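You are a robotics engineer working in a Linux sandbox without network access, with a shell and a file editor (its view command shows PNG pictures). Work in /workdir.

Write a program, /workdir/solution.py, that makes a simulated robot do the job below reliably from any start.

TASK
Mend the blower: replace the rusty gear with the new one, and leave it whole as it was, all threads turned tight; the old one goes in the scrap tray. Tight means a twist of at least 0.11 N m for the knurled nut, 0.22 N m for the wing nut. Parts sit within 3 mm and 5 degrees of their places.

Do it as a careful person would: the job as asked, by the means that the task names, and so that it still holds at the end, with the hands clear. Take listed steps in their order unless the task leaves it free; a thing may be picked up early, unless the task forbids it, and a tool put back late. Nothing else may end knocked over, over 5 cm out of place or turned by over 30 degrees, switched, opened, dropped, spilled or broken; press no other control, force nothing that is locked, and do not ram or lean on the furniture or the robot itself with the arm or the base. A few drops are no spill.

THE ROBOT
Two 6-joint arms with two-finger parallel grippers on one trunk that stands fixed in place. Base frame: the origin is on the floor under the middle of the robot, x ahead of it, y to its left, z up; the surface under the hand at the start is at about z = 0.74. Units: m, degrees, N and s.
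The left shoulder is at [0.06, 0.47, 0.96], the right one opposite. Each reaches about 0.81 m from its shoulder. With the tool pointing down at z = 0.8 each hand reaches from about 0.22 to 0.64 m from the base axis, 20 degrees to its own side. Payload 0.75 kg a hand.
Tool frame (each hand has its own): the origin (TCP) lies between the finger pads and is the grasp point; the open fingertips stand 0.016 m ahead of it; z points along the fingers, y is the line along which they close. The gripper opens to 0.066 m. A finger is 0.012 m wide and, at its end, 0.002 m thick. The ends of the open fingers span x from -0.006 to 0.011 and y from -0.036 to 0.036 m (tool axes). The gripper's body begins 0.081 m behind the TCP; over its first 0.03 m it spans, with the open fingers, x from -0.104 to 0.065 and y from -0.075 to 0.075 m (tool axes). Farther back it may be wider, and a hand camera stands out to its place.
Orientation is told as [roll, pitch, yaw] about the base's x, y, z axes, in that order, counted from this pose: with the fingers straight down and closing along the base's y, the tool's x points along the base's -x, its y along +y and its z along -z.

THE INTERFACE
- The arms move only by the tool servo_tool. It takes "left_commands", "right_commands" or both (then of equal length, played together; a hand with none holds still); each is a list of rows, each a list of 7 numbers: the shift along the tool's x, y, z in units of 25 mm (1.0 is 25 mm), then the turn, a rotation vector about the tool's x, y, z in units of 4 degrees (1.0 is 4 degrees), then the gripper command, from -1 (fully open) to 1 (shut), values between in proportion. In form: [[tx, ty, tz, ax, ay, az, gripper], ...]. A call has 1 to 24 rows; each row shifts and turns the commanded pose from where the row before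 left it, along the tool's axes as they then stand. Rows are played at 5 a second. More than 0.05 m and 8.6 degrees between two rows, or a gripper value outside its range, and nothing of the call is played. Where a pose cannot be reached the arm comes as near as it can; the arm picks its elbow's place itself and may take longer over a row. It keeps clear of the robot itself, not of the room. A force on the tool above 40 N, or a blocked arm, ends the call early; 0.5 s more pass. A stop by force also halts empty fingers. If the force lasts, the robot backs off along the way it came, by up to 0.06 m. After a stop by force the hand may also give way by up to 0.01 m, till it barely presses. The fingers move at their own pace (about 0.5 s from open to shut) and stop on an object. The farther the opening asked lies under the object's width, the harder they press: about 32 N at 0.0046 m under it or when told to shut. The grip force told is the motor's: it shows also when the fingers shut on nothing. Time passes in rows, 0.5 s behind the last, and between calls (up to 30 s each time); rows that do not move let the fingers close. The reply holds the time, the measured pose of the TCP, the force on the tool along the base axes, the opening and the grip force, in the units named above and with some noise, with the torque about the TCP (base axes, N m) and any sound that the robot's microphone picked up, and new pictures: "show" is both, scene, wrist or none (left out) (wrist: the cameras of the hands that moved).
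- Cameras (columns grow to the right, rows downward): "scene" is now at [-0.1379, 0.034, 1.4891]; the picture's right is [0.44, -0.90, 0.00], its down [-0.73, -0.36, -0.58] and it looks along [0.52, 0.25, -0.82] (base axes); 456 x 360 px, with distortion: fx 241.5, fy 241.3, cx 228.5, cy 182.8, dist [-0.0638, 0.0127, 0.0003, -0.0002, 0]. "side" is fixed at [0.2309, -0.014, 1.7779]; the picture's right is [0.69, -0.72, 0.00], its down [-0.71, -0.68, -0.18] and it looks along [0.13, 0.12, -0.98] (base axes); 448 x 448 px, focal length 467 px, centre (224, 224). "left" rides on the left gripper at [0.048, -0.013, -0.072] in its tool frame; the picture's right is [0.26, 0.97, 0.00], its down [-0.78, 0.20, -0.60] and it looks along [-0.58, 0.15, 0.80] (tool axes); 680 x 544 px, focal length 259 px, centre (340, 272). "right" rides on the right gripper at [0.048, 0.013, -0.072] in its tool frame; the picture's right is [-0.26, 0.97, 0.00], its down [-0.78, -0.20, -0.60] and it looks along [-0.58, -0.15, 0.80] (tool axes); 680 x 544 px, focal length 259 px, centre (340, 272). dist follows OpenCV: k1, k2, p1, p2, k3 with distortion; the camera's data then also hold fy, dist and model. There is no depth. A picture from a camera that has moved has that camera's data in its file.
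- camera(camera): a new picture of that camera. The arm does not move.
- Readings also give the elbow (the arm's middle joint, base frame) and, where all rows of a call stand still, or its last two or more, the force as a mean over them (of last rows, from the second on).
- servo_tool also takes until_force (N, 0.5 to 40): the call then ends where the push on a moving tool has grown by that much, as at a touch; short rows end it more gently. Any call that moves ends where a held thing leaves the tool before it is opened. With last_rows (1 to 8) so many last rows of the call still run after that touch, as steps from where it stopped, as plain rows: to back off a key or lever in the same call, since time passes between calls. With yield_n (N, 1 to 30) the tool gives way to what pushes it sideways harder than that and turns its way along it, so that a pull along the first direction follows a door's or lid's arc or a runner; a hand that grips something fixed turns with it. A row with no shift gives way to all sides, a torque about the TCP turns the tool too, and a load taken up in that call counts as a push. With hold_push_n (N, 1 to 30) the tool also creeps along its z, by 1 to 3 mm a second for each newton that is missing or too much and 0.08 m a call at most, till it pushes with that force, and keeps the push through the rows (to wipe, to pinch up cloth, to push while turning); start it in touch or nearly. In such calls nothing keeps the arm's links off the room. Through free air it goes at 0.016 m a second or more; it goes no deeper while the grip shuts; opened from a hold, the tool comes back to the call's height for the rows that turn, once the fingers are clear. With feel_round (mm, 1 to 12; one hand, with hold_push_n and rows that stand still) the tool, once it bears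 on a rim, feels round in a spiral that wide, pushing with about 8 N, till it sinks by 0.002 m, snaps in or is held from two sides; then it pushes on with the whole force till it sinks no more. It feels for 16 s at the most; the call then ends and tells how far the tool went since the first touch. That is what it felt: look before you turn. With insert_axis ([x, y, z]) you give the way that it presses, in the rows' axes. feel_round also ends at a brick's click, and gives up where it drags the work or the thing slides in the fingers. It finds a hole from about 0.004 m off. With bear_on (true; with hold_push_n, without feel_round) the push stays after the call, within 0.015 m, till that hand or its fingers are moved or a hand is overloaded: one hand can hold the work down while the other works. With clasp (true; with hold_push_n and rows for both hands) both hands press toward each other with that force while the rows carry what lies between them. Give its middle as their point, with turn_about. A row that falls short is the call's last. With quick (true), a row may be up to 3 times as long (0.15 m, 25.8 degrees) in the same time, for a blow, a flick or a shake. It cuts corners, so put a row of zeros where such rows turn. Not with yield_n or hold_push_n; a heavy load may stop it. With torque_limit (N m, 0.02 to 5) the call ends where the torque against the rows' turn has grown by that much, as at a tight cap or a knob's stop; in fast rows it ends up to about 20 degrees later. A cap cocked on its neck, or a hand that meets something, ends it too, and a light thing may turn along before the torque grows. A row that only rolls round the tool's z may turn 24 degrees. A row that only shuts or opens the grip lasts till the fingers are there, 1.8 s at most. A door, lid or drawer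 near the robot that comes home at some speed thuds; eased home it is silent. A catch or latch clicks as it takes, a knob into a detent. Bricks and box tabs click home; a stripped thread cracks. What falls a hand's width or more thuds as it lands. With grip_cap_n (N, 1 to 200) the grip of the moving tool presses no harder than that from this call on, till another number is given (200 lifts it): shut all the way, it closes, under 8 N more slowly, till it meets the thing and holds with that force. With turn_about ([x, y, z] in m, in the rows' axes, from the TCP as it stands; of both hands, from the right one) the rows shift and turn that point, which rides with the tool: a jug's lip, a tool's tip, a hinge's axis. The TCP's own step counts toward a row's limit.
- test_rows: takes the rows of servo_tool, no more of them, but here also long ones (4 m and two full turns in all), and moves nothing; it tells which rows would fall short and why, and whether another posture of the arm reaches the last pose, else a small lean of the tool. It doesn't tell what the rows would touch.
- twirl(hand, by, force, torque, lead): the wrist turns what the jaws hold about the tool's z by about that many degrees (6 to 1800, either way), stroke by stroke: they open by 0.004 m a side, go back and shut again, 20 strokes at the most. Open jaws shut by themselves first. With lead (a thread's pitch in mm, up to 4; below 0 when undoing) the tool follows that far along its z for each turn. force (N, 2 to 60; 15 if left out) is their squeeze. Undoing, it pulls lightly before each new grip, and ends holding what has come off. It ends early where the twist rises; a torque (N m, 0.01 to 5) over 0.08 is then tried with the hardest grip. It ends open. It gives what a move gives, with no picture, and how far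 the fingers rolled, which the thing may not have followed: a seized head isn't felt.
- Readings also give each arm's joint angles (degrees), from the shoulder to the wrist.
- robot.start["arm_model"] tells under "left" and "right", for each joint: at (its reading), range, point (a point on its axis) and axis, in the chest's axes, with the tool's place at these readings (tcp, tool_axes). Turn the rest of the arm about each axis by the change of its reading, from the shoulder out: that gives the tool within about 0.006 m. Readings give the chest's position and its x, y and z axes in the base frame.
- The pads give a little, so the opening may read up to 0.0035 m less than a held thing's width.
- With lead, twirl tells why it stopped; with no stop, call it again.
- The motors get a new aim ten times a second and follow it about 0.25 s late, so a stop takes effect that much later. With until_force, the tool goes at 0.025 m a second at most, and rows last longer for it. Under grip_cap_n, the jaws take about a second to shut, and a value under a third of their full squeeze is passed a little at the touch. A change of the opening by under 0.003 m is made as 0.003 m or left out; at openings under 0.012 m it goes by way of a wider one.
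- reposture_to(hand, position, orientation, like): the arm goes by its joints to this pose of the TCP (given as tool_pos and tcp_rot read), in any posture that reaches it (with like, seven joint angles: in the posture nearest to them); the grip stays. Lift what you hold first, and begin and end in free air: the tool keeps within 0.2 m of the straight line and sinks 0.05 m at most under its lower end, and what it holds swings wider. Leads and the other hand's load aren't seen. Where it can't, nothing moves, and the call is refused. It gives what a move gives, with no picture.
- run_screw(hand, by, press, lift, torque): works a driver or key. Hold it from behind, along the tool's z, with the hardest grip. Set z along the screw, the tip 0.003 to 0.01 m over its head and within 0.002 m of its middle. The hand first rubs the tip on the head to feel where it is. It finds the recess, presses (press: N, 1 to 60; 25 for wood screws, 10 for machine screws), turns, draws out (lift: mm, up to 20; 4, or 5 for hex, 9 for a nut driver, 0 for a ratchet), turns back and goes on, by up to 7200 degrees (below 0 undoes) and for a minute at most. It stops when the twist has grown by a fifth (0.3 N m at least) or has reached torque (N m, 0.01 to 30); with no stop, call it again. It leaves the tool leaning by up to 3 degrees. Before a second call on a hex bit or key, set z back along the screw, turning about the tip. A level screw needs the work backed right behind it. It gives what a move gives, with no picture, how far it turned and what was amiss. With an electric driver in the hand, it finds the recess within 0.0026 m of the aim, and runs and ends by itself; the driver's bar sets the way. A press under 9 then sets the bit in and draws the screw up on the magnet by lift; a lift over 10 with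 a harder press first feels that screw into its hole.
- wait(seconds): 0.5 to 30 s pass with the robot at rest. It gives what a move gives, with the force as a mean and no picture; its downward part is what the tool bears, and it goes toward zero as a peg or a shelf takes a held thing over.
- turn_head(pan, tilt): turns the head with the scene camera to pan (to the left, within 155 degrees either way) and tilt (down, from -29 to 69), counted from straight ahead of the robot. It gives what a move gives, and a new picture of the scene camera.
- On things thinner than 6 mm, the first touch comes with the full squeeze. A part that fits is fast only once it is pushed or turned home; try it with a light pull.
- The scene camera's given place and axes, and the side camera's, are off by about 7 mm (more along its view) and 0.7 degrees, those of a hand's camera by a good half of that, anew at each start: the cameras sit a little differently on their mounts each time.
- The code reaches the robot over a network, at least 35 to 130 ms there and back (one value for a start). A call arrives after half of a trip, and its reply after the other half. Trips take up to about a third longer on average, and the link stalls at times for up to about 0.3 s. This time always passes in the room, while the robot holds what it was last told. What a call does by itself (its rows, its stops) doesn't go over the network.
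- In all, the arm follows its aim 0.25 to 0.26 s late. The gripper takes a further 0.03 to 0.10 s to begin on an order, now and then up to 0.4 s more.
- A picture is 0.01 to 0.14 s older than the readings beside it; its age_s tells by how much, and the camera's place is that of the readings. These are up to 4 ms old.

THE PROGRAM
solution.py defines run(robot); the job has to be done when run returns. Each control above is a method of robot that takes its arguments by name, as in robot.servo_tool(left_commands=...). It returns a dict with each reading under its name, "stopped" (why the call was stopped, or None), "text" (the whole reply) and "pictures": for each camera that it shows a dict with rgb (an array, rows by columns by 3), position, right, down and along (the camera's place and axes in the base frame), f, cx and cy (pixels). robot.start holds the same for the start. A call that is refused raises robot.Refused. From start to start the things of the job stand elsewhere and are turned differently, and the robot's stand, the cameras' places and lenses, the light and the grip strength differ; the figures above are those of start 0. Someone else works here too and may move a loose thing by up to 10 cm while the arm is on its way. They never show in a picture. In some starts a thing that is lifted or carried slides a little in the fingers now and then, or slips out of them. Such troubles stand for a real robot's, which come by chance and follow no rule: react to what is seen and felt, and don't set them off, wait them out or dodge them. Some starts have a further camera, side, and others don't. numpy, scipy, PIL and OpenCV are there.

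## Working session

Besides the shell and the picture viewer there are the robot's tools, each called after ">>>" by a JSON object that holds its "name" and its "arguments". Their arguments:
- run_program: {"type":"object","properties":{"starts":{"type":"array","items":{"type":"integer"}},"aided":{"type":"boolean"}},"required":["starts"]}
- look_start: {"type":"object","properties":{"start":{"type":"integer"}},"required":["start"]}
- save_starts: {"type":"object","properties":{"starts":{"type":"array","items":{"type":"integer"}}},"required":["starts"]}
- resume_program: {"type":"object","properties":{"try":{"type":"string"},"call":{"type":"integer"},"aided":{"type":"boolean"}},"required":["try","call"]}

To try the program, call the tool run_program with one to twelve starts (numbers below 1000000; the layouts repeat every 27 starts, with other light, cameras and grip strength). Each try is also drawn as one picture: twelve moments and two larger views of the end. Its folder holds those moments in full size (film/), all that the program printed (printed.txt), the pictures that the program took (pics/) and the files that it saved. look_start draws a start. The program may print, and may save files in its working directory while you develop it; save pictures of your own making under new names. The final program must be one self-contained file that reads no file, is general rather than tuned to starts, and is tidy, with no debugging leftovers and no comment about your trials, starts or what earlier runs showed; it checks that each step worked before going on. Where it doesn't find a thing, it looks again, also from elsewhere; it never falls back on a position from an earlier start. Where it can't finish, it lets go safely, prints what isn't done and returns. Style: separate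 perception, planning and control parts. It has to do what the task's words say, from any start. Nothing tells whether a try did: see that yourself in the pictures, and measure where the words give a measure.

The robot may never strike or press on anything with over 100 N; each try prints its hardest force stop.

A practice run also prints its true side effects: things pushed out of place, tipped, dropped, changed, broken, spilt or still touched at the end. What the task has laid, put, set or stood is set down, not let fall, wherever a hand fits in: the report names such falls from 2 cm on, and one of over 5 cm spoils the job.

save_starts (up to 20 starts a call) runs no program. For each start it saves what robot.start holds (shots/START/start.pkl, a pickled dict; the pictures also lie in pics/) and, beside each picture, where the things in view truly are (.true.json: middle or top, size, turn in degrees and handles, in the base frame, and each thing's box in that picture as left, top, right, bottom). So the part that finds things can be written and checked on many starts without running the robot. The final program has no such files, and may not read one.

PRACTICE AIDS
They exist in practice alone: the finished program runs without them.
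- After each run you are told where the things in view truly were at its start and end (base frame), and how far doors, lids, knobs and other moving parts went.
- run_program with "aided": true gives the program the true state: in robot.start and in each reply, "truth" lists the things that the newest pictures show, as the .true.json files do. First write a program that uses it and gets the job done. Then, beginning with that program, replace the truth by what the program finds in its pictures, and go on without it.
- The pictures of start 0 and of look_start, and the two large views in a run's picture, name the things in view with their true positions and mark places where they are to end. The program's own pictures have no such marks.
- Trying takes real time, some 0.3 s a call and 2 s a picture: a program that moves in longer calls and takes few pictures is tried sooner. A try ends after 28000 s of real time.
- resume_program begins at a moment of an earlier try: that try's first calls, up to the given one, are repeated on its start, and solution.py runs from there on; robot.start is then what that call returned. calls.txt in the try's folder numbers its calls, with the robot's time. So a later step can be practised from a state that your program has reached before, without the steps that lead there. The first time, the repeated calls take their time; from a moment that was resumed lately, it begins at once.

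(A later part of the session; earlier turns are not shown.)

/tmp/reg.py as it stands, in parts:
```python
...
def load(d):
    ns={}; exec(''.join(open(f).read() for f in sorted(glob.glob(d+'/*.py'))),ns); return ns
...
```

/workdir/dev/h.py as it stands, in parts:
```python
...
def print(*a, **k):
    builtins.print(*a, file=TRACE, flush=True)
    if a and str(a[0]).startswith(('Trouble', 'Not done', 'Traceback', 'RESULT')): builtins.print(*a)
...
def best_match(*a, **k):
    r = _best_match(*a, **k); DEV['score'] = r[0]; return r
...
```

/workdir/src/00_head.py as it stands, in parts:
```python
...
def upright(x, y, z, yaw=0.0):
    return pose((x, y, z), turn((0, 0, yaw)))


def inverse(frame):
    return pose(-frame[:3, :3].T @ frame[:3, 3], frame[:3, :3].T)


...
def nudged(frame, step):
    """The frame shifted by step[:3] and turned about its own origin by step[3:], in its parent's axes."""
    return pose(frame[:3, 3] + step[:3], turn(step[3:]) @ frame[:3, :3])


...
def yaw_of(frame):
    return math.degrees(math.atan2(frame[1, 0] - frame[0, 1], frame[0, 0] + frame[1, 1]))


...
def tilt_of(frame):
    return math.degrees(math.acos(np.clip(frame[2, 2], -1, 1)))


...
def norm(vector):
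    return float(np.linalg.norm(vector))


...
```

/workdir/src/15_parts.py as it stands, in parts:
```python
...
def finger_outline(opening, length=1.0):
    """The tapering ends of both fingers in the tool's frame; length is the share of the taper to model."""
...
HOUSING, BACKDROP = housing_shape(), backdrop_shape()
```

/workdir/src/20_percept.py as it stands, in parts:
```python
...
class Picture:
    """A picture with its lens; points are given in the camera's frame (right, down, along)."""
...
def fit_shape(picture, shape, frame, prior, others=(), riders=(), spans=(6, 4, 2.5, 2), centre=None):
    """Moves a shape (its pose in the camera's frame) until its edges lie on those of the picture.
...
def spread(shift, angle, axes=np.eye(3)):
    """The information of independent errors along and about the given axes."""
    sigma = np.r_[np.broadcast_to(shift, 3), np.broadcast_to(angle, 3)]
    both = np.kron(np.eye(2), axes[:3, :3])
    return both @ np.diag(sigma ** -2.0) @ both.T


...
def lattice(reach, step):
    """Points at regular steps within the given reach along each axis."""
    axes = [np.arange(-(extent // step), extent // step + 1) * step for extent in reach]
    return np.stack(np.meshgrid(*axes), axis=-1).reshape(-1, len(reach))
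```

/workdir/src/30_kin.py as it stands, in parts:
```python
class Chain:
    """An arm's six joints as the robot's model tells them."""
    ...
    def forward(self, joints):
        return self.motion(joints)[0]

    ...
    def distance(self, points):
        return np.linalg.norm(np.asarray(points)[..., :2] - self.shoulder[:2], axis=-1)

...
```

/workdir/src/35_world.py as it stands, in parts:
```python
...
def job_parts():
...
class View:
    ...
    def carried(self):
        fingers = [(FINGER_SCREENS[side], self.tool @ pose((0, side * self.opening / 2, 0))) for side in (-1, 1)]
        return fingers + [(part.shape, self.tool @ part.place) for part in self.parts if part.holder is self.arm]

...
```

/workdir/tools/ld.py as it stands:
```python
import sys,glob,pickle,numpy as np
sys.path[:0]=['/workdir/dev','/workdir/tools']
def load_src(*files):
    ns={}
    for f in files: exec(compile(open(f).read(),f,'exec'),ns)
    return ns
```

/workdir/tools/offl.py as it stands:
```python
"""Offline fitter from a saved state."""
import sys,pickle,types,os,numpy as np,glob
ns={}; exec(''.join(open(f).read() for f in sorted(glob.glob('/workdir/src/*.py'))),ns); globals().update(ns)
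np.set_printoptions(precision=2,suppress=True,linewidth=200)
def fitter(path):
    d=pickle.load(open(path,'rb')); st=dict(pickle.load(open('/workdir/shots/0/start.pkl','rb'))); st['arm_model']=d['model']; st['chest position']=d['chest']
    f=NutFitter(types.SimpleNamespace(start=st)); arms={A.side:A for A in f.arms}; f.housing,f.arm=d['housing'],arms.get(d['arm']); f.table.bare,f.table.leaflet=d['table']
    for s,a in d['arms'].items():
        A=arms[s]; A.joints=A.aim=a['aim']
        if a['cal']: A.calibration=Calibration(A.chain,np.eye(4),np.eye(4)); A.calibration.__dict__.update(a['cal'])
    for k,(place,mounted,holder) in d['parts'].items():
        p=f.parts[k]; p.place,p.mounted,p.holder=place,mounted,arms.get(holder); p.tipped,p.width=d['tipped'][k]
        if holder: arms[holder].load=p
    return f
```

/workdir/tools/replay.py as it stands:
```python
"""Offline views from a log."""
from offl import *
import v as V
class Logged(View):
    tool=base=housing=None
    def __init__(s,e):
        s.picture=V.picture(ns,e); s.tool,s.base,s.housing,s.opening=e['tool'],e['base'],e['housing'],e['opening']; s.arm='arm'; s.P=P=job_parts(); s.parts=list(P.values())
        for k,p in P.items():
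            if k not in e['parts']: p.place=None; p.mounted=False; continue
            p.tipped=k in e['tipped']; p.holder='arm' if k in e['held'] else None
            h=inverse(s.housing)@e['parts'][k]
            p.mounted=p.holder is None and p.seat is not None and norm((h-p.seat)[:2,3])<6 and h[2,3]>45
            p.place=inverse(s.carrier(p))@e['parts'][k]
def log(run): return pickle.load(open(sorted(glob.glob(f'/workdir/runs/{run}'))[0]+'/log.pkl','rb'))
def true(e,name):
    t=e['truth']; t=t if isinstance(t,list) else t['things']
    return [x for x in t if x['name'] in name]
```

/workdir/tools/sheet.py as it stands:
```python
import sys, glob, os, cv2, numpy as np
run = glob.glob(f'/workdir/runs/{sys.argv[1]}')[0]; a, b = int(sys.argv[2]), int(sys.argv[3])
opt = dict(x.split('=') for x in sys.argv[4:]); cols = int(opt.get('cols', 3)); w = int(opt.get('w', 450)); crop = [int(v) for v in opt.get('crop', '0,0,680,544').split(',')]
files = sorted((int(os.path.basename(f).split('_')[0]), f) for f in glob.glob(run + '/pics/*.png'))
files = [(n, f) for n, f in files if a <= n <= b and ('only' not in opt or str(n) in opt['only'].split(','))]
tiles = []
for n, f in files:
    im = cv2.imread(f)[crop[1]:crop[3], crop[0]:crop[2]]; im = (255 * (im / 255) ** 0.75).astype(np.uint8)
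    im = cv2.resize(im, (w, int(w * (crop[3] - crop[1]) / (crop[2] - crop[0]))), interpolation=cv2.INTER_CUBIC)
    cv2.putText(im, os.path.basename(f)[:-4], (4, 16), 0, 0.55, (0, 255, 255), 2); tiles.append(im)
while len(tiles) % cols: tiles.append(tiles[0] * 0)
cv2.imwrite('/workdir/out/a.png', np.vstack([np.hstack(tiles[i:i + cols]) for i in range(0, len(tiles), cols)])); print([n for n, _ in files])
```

View /workdir/out/a.png

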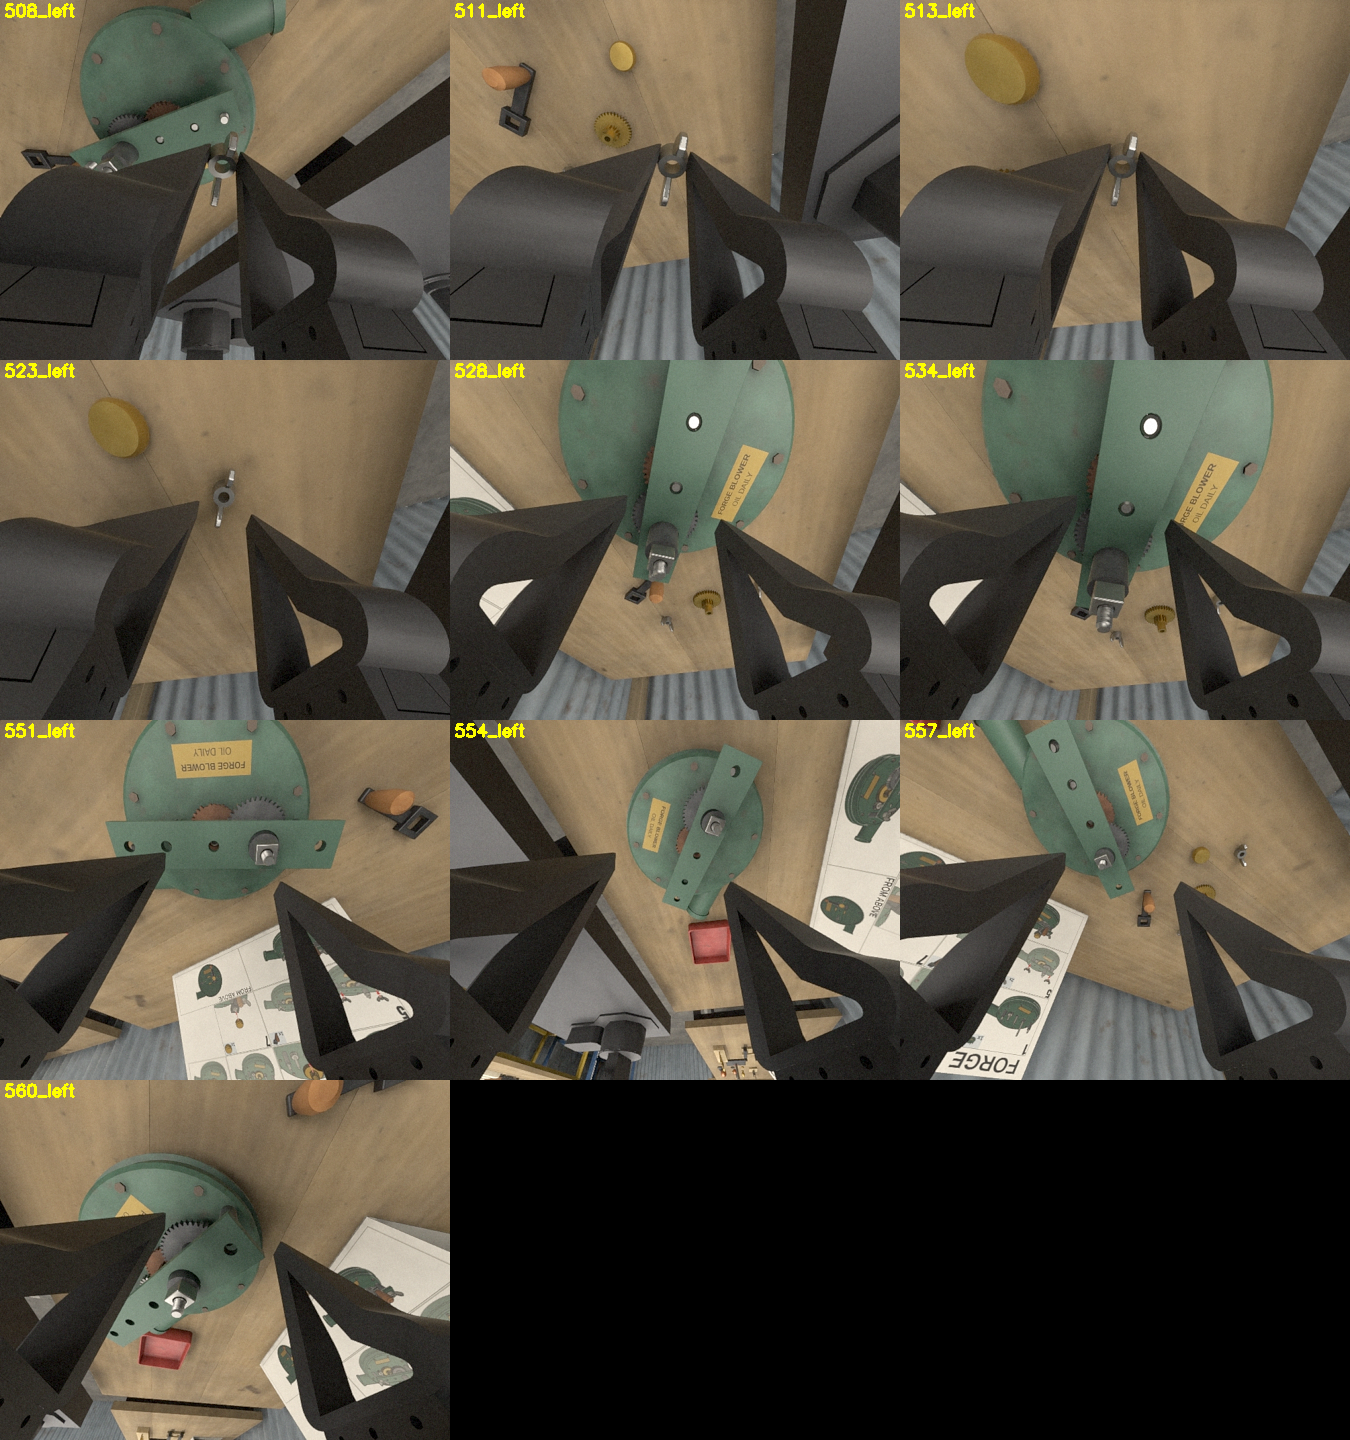

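```bash
cd /workdir && grep -v -E "^[0-9]+ [0-9.]+ s (servo_tool|camera|reposture_to|turn_head)$" runs/068_start1021/calls.txt runs/068_start1007/calls.txt | head; cat runs/068_start1021/printed.txt | head -30; for s in 1021 1007; do grep reposture runs/068_start$s/calls.txt | tr '\n' ';'; echo; ls runs/068_start$s/pics | grep png | sort -n | tr '\n' ' ' | sed 's/_left.png//g'; echo; done
```

```text
Done: find the blower.
Done: take off the knurled nut.
Done: take off the crank.
Done: take off the inner wing nut.
Done: take off the outer wing nut.
Done: take off the gear bridge.
Done: take off the crank wheel.
Done: take off the rusty gear.
Done: put on the new gear.
Done: put on the crank wheel.
Trouble: the gear bridge has swung round in the fingers.
Trouble: the gear bridge has swung round in the fingers.
Done: put on the gear bridge.
Trouble: the outer wing nut cannot be made out in the fingers.
Done: put on the outer wing nut.
Done: put on the inner wing nut.
Done: put on the crank.
Done: put on the knurled nut.
Done: check the crank.
Done: put the rusty gear in the scrap tray.
Done: clear the hands.
1 1.7 s reposture_to;2 3.6 s reposture_to;1479 1660.3 s reposture_to;1621 1850.5 s reposture_to;1769 2055.6 s reposture_to;1872 2197.8 s reposture_to;1874 2203.5 s reposture_to;1931 2282.7 s reposture_to;
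000 000_right.png 000_scene.png 000_side.png 003_scene.png 006 008 011 013 016 020 024 038 048 056 066 074 082 103 106 108 118 124 131 142 145 147 157 163 167 176 185 194 204 213 221 230 239 247 256 258 274 298 300 303 313 319 323 336 339 351 364 377 389 399 408 422 435 448 450 461 489 492 494 504 509 515 529 531 533 543 549 554 566 568 570 581 586 592 602 604 606 620 625 628 635 649 653 655 657 666 675 686 695 699 704 707 713 720 723 725 728 735 741 745 750 753 758 770 774 776 779 788 797 802 804 813 822 834 846 855 864 875 888 892 899 916 918 920 929 934 937 944 956 959 961 964 973 982 993 995 1005 1008 1012 1024 1033 1042 1047 1064 1066 1069 1078 1083 1086 1093 1105 1109 1111 1116 1121 1124 1129 1131 1136 1140 1149 1151 1159 1162 1171 1179 1182 1185 1189 1194 1197 1203 1214 1218 1220 1222 1231 1240 1253 1254 1256 1260 1262 1276 1278 1282 1285 1292 1303 1308 1310 1313 1322 1331 1346 1351 1363 1365 1378 1391 1393 1406 1422 1435 1449 1451 1489 1491 1503 1515 1525 1541 1547 1553 1558 1563 1567 1569 1573 1582 1587 1596 1604 1613 1621 1629 1637 1645 1656 1665 1674 1685 1691 1696 1701 1707 1713 1716 1718 1724 1731 1735 1744 1753 1767 1774 1777 1783 1786 1794 1802 1808 1814 1816 1818 1826 1831 1835 1841 1846 1852 1858 1862 1864 1868 1878 1882 1888 1894 1904 1912 1919 1937 1940 1946_right.png 1949_right.png 1951_right.png 1953_right.png 1955_right.png 1959_right.png 1964_right.png 1969_right.png 1975_right.png 1980_right.png 1985_right.png 1987_right.png 1996_right.png 1998_right.png 1999_right.png 
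1 1.2 s reposture_to;2 3.3 s reposture_to;903 1052.7 s reposture_to;1065 1263.7 s reposture_to;1191 1444.9 s reposture_to;1352 1652.0 s reposture_to;1354 1656.6 s reposture_to;1425 1744.5 s reposture_to;
000 000_right.png 000_scene.png 000_side.png 003_scene.png 006 008 011 013 016 020 024 037 049 057 065 077 087 111 113 116 127 133 139 153 156 158 171 177 181 191 200 209 219 227 236 245 254 262 271 284 307 309 311 322 327 331 343 351 363 375 385 394 404 412 421 429 431 444 456 479 481 483 493 498 504 517 521 523 533 538 544 556 559 561 571 576 583 596 599 601 609 615 618 625 632 636 638 640 645 647 651 658 662 667 670 676 682 686 688 690 700 703 709 715 719 724 729 736 742 745 747 752 753 755 760 762 767 769 778 782 785 790 794 798 803 806 811 821 825 827 829 838 841 853 858 866 874 883 891 899 907 915 925 934 943 957 963 966 972 981 986 988 993 999 1009 1015 1024 1033 1042 1051 1060 1068 1078 1088 1098 1109 1122 1128 1133 1138 1145 1150 1154 1156 1161 1165 1170 1174 1179 1182 1187 1190 1193 1198 1204 1209 1212 1216 1221 1226 1231 1233 1237 1242 1247 1256 1258 1260 1274 1276 1280 1283 1290 1298 1302 1304 1308 1318 1326 1336 1340 1351 1359 1372 1383 1392 1412 1415 1421_right.png 1423_right.png 1425_right.png 1427_right.png 1429_right.png 1433_right.png 1439_right.png 1444_right.png 1451_right.png 1462_right.png 1467_right.png 1471_right.png 1483_right.png 1487_right.png 1488_right.png 
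```

```bash
cd /workdir && python tools/sheet.py 068_start1007 1170 1308 cols=5 w=300 crop=90,50,590,450
```

```text
[1170, 1174, 1179, 1182, 1187, 1190, 1193, 1198, 1204, 1209, 1212, 1216, 1221, 1226, 1231, 1233, 1237, 1242, 1247, 1256, 1258, 1260, 1274, 1276, 1280, 1283, 1290, 1298, 1302, 1304, 1308]
```

View /workdir/out/a.png

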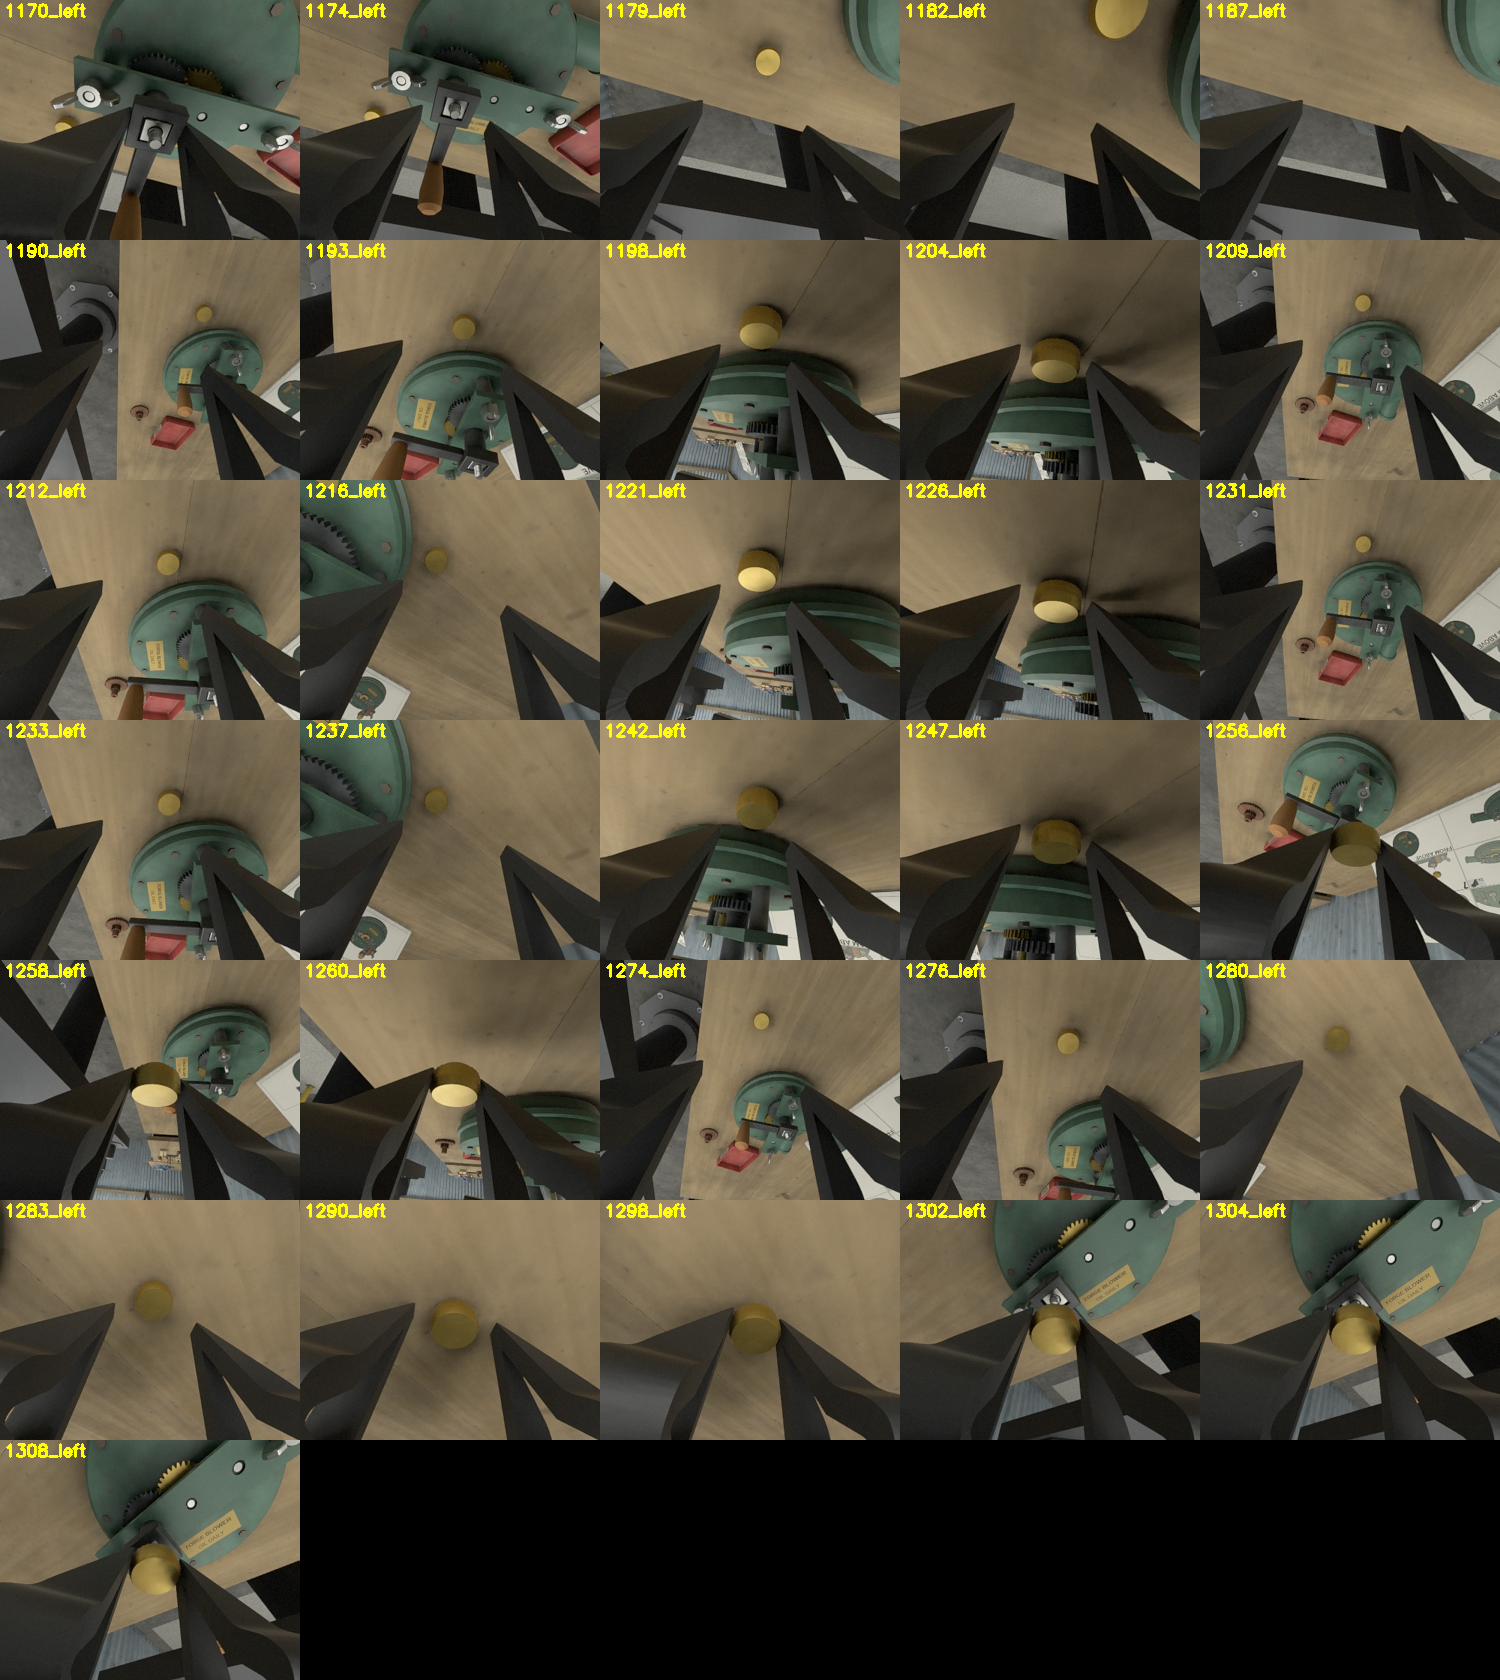

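```bash
cd /workdir && python tools/sheet.py 068_start1021 1171 1346 cols=6 w=250 crop=140,80,540,420
```

```text
[1171, 1179, 1182, 1185, 1189, 1194, 1197, 1203, 1214, 1218, 1220, 1222, 1231, 1240, 1253, 1254, 1256, 1260, 1262, 1276, 1278, 1282, 1285, 1292, 1303, 1308, 1310, 1313, 1322, 1331, 1346]
```

View /workdir/out/a.png

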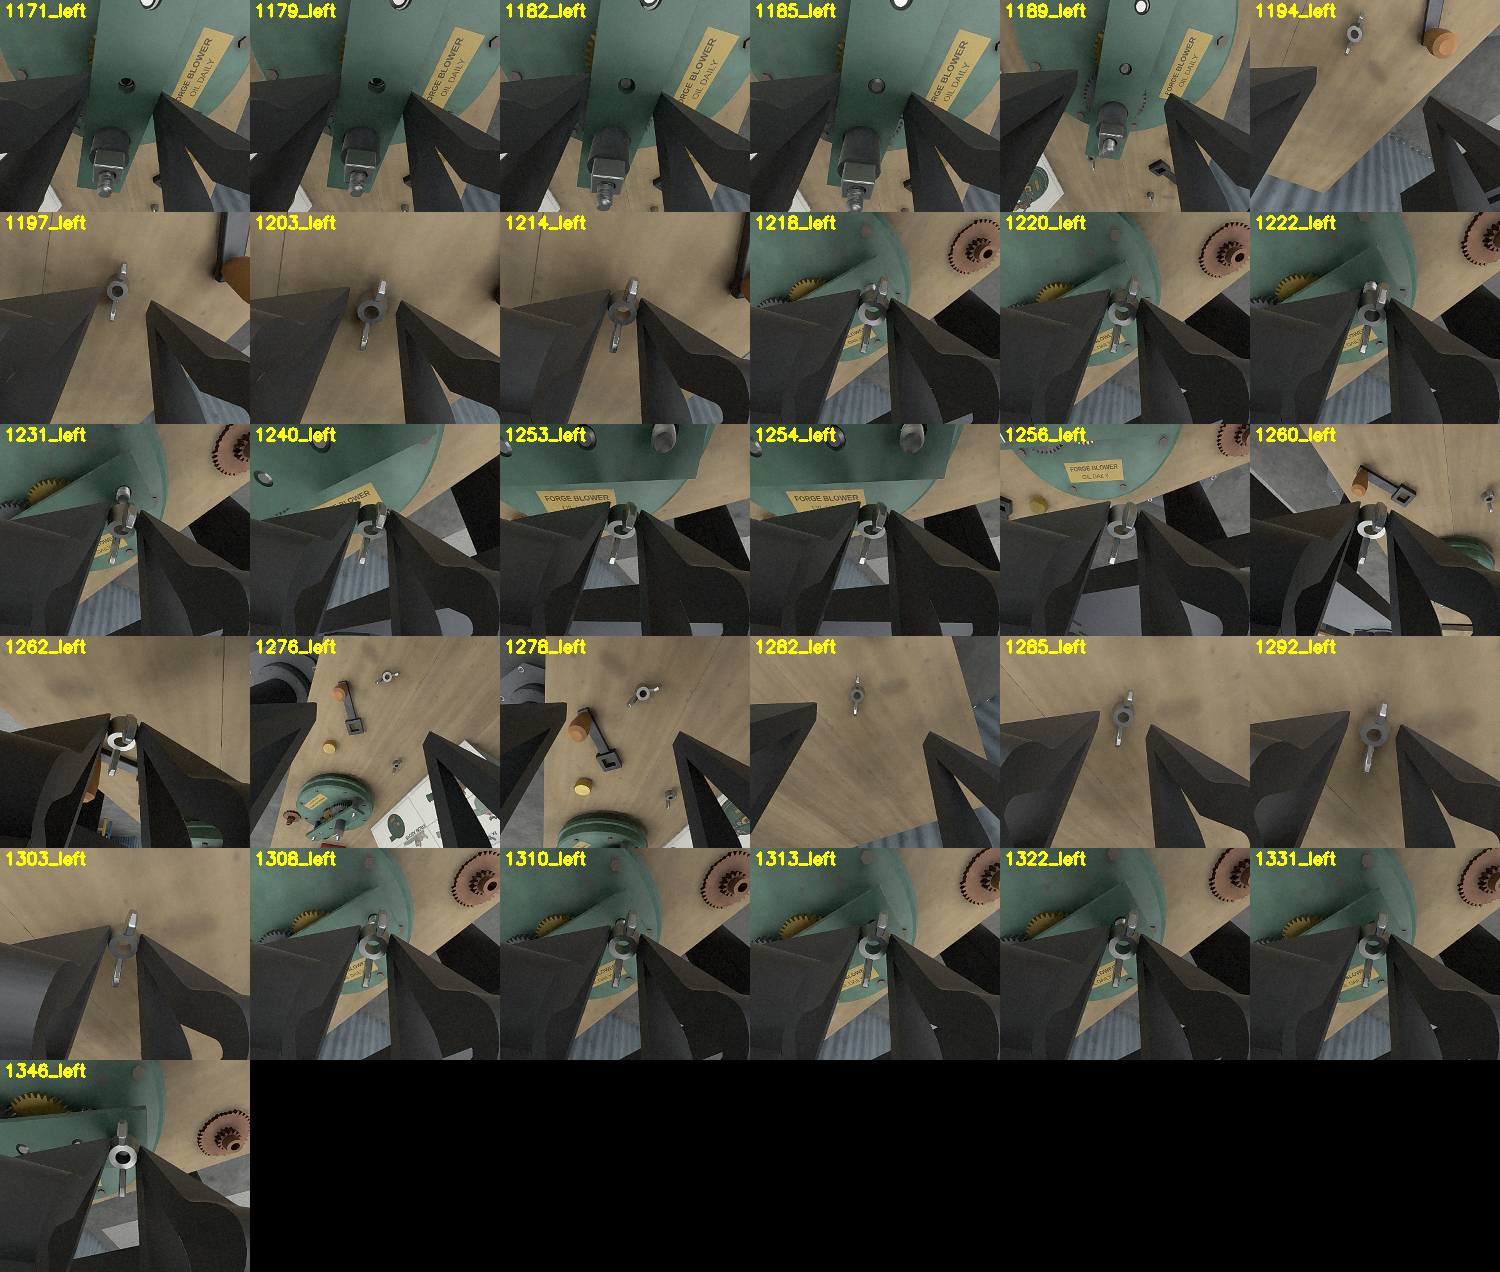

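```bash
cd /workdir && export PYTHONPATH=tools:$PYTHONPATH && cat > tools/shot.py <<'E'
"""Offline views from the pictures of a clean run."""
from offl import *
import json
def picture(run, n):
    f = glob.glob(f'/workdir/runs/{run}/pics/{n:03d}_*t.png')[0]; d = json.load(open(f[:-3] + 'json')); d['rgb'] = cv2.imread(f)[..., ::-1]
    return Picture(d)
LEFT = np.eye(4); LEFT[:3, :3] = Rotation.from_matrix(np.array([[0.26, 0.97, 0], [-0.78, 0.20, -0.60], [-0.58, 0.15, 0.80]]).T).as_matrix(); LEFT[:3, 3] = (48, -13, -72)
class Shot(View):
    tool = base = housing = None
    def __init__(s, run, n, housing, opening, mounted, tool=None, near=None):
        s.picture, s.opening, s.arm = picture(run, n), opening, 'arm'; s.P = P = job_parts(); s.parts = list(P.values())
        for k, p in P.items():
            p.mounted = k in mounted; p.place = p.seat if p.mounted else None
        s.tool = inverse(LEFT) if tool is None else tool
        if tool is None:
            _, g = best_match(s.picture, [(finger_outline(opening, 0.35), np.eye(4))], [], [s.tool], lattice((12, 12, 14), 1), 70)
            fit = fit_shape(s.picture, finger_outline(opening), g, spread(4, 0.3), [(BACKDROP, np.eye(4))], centre=s.tool); s.tool = fit.pose; s.fsup = fit.support
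        riders = [(p.shape, p.place) for p in s.parts if p.mounted]
        e = inverse(s.picture.told) @ housing
        if near is None:
            fr = [nudged(np.eye(4), np.r_[0, 0, 0, a, b, 0]) @ e @ upright(0, 0, 0, y) for y in range(-6, 7, 3) for a in (-3, 0, 3) for b in (-3, 0, 3)]
            _, g = best_match(s.picture, [(HOUSING, np.eye(4))] + riders, s.carried(), fr, lattice((24, 24, 15), 3) @ e[:3, :3].T)
        else:
            g = inverse(s.picture.told) @ near.picture.told @ near.housing
        for _ in range(2): fit = fit_shape(s.picture, HOUSING, g, spread(8, 3), s.carried(), riders, (8, 6, 4, 3, 2.5, 2)); g = fit.pose
        s.housing, s.hsup = fit.pose, fit.support; s.base = s.housing @ inverse(housing)
def housing_at(x, y, yaw):
    return upright(x, y, 740, yaw)
E
python - <<'E'
from shot import *
import replay
L=replay.log('067_start41'); e=L[20]; H=inverse(e['base'])@e['housing']; print(H[:3,3], yaw_of(H), replay.true(e,['blower housing'])[0])
for run,ns_ in (('068_start1000',(988,990,992,1001,1010)),('068_start1021',(1218,1220,1222,1231,1240))):
    for n in ns_:
        t=picture(run,n).told@inverse(LEFT); print(run,n,t[:3,3],'lean %.1f'%(180-tilt_of(t)), 'dist', norm(t[:2,3]-(60,470)))
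E
```

```text
[389.54 109.05 739.89] -108.57318252117662 {'name': 'blower housing', 'centre': [0.379, 0.092, 0.81], 'size': [0.252, 0.212, 0.14], 'yaw': -108.0, 'tilt': 0, 'foot_top_z': [0.74, 0.88]}
068_start1000 988 [404.24  56.83 881.27] lean 1.7 dist 537.7852789343559
068_start1000 990 [404.49  56.35 870.89] lean 0.9 dist 538.3117422739134
068_start1000 992 [399.61  62.23 855.78] lean 2.5 dist 530.6707038139155
068_start1000 1001 [404.32  58.89 867.13] lean 1.3 dist 536.2589443752846
068_start1000 1010 [388.17  77.35 863.23] lean 4.0 dist 511.72855175246895
068_start1021 1218 [401.72   3.68 880.19] lean 3.6 dist 578.1249735883001
068_start1021 1220 [402.35   2.25 874.48] lean 3.6 dist 579.653651757006
068_start1021 1222 [397.18  11.14 858.47] lean 4.8 dist 569.4286292417963
068_start1021 1231 [396.48  13.29 862.59] lean 5.1 dist 567.274601336911
068_start1021 1240 [373.    46.26 850.91] lean 16.6 dist 526.8082860672733
```

```bash
cd /workdir && export PYTHONPATH=tools:$PYTHONPATH && cat > /tmp/ov.py <<'E'
from offl import *
st=pickle.load(open('shots/0/start.pkl','rb')); C={s:Chain(st,s) for s in ('left','right')}
rows=[]
for run in sorted(glob.glob('runs/06[57]_*')):
    P=pickle.load(open(run+'/plays.pkl','rb'))
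    for i,p in enumerate(P):
        if 'line_up' in p['by'] and 'lower' in p['by'] and 'step' in p['by'] and 'lower' not in P[i-1]['by'] and 'start_nut' in p['by'] and 'outer' in p['load']:
            c=C[p['side']]; a,b=c.forward(p['q0']),c.forward(p['q']); pr=P[i-1]
            print(run[5:],p['call'],'r %.0f'%c.distance(a[:3,3]),'dz %.1f dr %.1f'%(b[2,3]-a[2,3],c.distance(b[:3,3])-c.distance(a[:3,3])),'q',p['q0'][1:3].round(),'lead0',(p['aim0']-p['q0'])[[1,2,4]],'daim',(p['aims'][-1]-p['aim0'])[[1,2,4]],'dq',(p['q']-p['q0'])[[1,2,4]],'prev dq',(pr['q']-pr['q0'])[[1,2,4]], 'prev daim',(pr['aims'][-1]-pr['aim0'])[[1,2,4]])
E
python /tmp/ov.py
```

```text
065_start27 813 r 537 dz -8.7 dr -3.2 q [43. 62.] lead0 [-3.14  0.82 -0.23] daim [2.68 0.25 0.2 ] dq [ 0.63  0.56 -0.15] prev dq [ 0.02  2.07 -2.9 ] prev daim [-2.15  2.2  -2.92]
065_start28 855 r 537 dz -0.7 dr 2.1 q [43. 60.] lead0 [ 0.17 -1.42  0.5 ] daim [ 0.14  0.24 -1.07] dq [ 0.02  0.1  -0.74] prev dq [-0.06  3.21 -3.65] prev daim [-0.    2.42 -3.04]
065_start29 854 r 560 dz -6.9 dr -4.5 q [55. 37.] lead0 [-2.29  1.61 -0.87] daim [1.98 0.   0.77] dq [0.51 0.45 0.59] prev dq [ 0.42 -0.95  0.79] prev daim [-0.92  0.24  0.48]
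065_start30 858 r 557 dz -4.9 dr -1.8 q [48. 51.] lead0 [-1.69  0.65 -0.56] daim [1.25 0.3  0.1 ] dq [0.4  0.19 0.1 ] prev dq [ 0.05  2.08 -2.44] prev daim [-1.08  2.18 -2.54]
065_start32 970 r 584 dz -3.0 dr 0.4 q [55. 38.] lead0 [-0.25 -0.94 -0.14] daim [ 0.33  0.   -0.43] dq [ 0.19  0.2  -0.41] prev dq [ 1.78 -0.95  0.14] prev daim [ 1.19  0.02 -0.32]
065_start34 797 r 591 dz 3.2 dr 3.3 q [55. 38.] lead0 [-1.87 -0.88  0.41] daim [ 1.48  0.   -0.91] dq [ 0.1  -0.77 -0.17] prev dq [ 0.09  0.94 -0.27] prev daim [-0.34 -0.67  0.74]
065_start35 867 r 562 dz -3.7 dr -0.0 q [45. 55.] lead0 [-0.22 -0.02 -0.24] daim [ 0.17  0.35 -0.62] dq [ 0.18  0.39 -0.57] prev dq [ 0.38  1.63 -2.45] prev daim [ 0.33  1.72 -2.28]
065_start36 931 r 527 dz -3.5 dr 0.0 q [43. 61.] lead0 [-0.47  0.09  0.  ] daim [ 0.15  0.23 -0.24] dq [ 0.18  0.35 -0.57] prev dq [ 0.61  1.45 -2.07] prev daim [ 0.61  1.23 -1.84]
065_start37 740 r 405 dz -6.2 dr -1.6 q [ 16. 105.] lead0 [-0.77  0.34 -0.38] daim [ 0.82  0.34 -0.29] dq [ 0.48  0.64 -0.91] prev dq [-0.02  1.41 -2.3 ] prev daim [-0.11  1.32 -2.52]
065_start40 1064 r 553 dz -5.8 dr -1.0 q [46. 53.] lead0 [-0.52  0.48 -0.56] daim [ 0.17  0.3  -0.45] dq [ 0.51  0.17 -0.14] prev dq [ 0.86  2.75 -2.56] prev daim [ 1.97  0.72 -1.15]
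065_start43 774 r 575 dz -2.8 dr 3.9 q [53. 40.] lead0 [ 0.78 -2.97  0.98] daim [ 0.3   0.01 -0.85] dq [ 1.34 -2.04  0.51] prev dq [ 1.07  0.09 -0.57] prev daim [ 1.24 -0.13 -0.3 ]
065_start53 801 r 587 dz 0.5 dr -2.4 q [54. 39.] lead0 [-1.43 -1.14  0.02] daim [1.16 0.   0.63] dq [ 0.01 -0.13  0.82] prev dq [ 0.15 -0.17  0.2 ] prev daim [-1.26 -0.82  0.42]
065_start53 849 r 586 dz -0.2 dr 1.2 q [54. 39.] lead0 [-0.19 -1.32  0.32] daim [ 0.32  0.   -0.57] dq [-0.05  0.15 -0.49] prev dq [ 0.2  -0.25  0.55] prev daim [-0.19 -0.62  0.75]
067_start41 767 r 520 dz -4.7 dr 0.2 q [39. 65.] lead0 [-0.29  0.66 -0.92] daim [ 0.27  0.43 -0.66] dq [ 0.23  0.52 -0.86] prev dq [ 0.45  1.41 -2.15] prev daim [ 0.37  1.6  -2.33]
067_start42 1062 r 478 dz -4.1 dr 0.9 q [30. 82.] lead0 [ 0.01 -0.11 -0.58] daim [ 0.28  0.28 -0.99] dq [ 0.34  0.25 -0.81] prev dq [ 0.38  1.82 -2.71] prev daim [ 0.52  1.58 -2.49]
067_start45 861 r 557 dz -0.9 dr 0.1 q [46. 55.] lead0 [-1.54 -0.25 -0.27] daim [ 1.02  0.24 -0.56] dq [ 0.02  0.16 -0.23] prev dq [ 0.12  2.98 -3.54] prev daim [-1.57  3.23 -3.59]
067_start47 813 r 580 dz -1.6 dr 0.3 q [54. 39.] lead0 [ 0.09 -1.67  0.5 ] daim [ 0.3   0.   -0.57] dq [ 0.16 -0.01 -0.14] prev dq [ 0.21 -0.42  0.35] prev daim [-0.12  0.19 -0.13]
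067_start47 845 r 577 dz -2.3 dr 2.0 q [54. 40.] lead0 [ 0.54 -2.58  1.04] daim [ 0.34  0.   -0.77] dq [ 0.75 -1.01  0.2 ] prev dq [ 0.07 -0.13  0.25] prev daim [-0.05 -0.42  0.52]
067_start48 880 r 549 dz -3.7 dr -1.0 q [46. 53.] lead0 [-1.12  0.31 -0.39] daim [ 0.73  0.52 -0.3 ] dq [ 0.3   0.18 -0.03] prev dq [-0.14  1.67 -1.96] prev daim [-0.42  0.71 -1.12]
067_start50 854 r 462 dz -3.3 dr 0.4 q [27. 89.] lead0 [-0.23  0.09 -0.41] daim [ 0.27  0.23 -0.65] dq [ 0.22  0.34 -0.77] prev dq [ 0.51  1.62 -2.73] prev daim [ 0.42  1.7  -2.85]
067_start52 840 r 568 dz -4.4 dr -2.1 q [53. 42.] lead0 [-3.47  0.5  -0.75] daim [2.94 0.04 0.15] dq [-0.2   1.21 -0.69] prev dq [ 0.3   2.79 -2.79] prev daim [-3.28  4.91 -3.97]
067_start54 906 r 533 dz -3.7 dr 1.3 q [42. 62.] lead0 [-0.09 -0.53 -0.02] daim [ 0.17  0.27 -0.77] dq [ 0.13  0.48 -1.08] prev dq [ 0.34  1.6  -2.05] prev daim [ 0.35  1.62 -2.17]
067_start56 858 r 562 dz -5.8 dr -3.8 q [51. 44.] lead0 [-1.26  0.9  -1.13] daim [1.08 0.24 0.59] dq [0.14 0.87 0.04] prev dq [-0.    1.57 -1.68] prev daim [-0.88  1.67 -1.98]
067_start57 907 r 557 dz -5.4 dr -3.2 q [48. 50.] lead0 [-1.62  0.91 -0.98] daim [1.25 0.37 0.4 ] dq [ 0.12  0.83 -0.15] prev dq [-0.02  1.88 -2.07] prev daim [-0.8   1.64 -1.98]
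067_start59 784 r 585 dz -3.9 dr 0.4 q [55. 38.] lead0 [-0.46 -0.58 -0.17] daim [ 0.36  0.   -0.24] dq [ 0.54 -0.3  -0.05] prev dq [ 1.75 -1.09  0.58] prev daim [ 1.43 -0.63  0.35]
067_start61 835 r 592 dz -4.7 dr -0.8 q [55. 37.] lead0 [-0.68 -0.48 -0.02] daim [0.3  0.   0.02] dq [ 0.02  0.85 -0.67] prev dq [ 1.76 -0.86 -0.12] prev daim [ 0.93 -0.04 -0.45]
```

```bash
cd /workdir && export PYTHONPATH=tools:$PYTHONPATH && python tools/v.py 067_start45 6:knurl 7:knurl 8:knurl sc=480 cols=3 && cp out/a.png out/b.png && ls runs/068_start1011/pics | grep png | sort -n | head -24 | tr '\n' ' ' && python tools/sheet.py 068_start1011 16 100 cols=5 w=300 crop=190,130,490,380; for r in runs/06[57]_*; do grep -E "^   #[0-9]+ knurled nut (REJECTED )?sup" $r/trace.txt | grep -E "at \[ ?-(39|40)" | awk -v r=$r '{for(i=1;i<=NF;i++){if($i=="sup")s=$(i+1); if($i=="col")c=$(i+1)}; if(n==0||s+c<m){m=s+c;ms=s;mc=c}; t+=s+c; n++} END {printf "%s n=%d mean %.2f min sup %.2f col %.2f\n", r,n,t/n,ms,mc}'; done
```

```text
000_left.png 000_right.png 000_scene.png 000_side.png 003_scene.png 006_left.png 008_left.png 011_left.png 013_left.png 016_left.png 022_left.png 025_left.png 045_left.png 056_left.png 063_left.png 084_left.png 099_left.png 106_left.png 128_left.png 139_left.png 157_left.png 160_left.png 162_left.png 173_left.png [16, 22, 25, 45, 56, 63, 84, 99]
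runs/065_start27 n=15 mean 1.43 min sup 0.51 col 0.77
runs/065_start28 n=15 mean 1.45 min sup 0.55 col 0.65
runs/065_start29 n=15 mean 1.36 min sup 0.42 col 0.73
runs/065_start30 n=8 mean 1.41 min sup 0.55 col 0.69
runs/065_start32 n=15 mean 1.30 min sup 0.30 col 0.68
runs/065_start34 n=15 mean 1.37 min sup 0.36 col 0.78
runs/065_start35 n=15 mean 1.35 min sup 0.35 col 0.65
runs/065_start36 n=15 mean 1.45 min sup 0.56 col 0.66
runs/065_start37 n=15 mean 1.40 min sup 0.59 col 0.62
runs/065_start40 n=15 mean 1.53 min sup 0.58 col 0.76
runs/065_start43 n=15 mean 1.42 min sup 0.50 col 0.72
runs/065_start53 n=16 mean 1.47 min sup 0.51 col 0.74
runs/067_start41 n=15 mean 1.42 min sup 0.47 col 0.69
runs/067_start42 n=15 mean 1.49 min sup 0.63 col 0.70
runs/067_start45 n=16 mean 1.26 min sup 0.31 col 0.52
runs/067_start47 n=15 mean 1.47 min sup 0.53 col 0.73
runs/067_start48 n=15 mean 1.52 min sup 0.66 col 0.69
runs/067_start50 n=15 mean 1.49 min sup 0.63 col 0.68
runs/067_start52 n=15 mean 1.42 min sup 0.44 col 0.78
runs/067_start54 n=15 mean 1.41 min sup 0.57 col 0.70
runs/067_start56 n=15 mean 1.43 min sup 0.43 col 0.69
runs/067_start57 n=15 mean 1.46 min sup 0.51 col 0.73
runs/067_start59 n=15 mean 1.35 min sup 0.39 col 0.76
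runs/067_start61 n=15 mean 1.35 min sup 0.36 col 0.69
```

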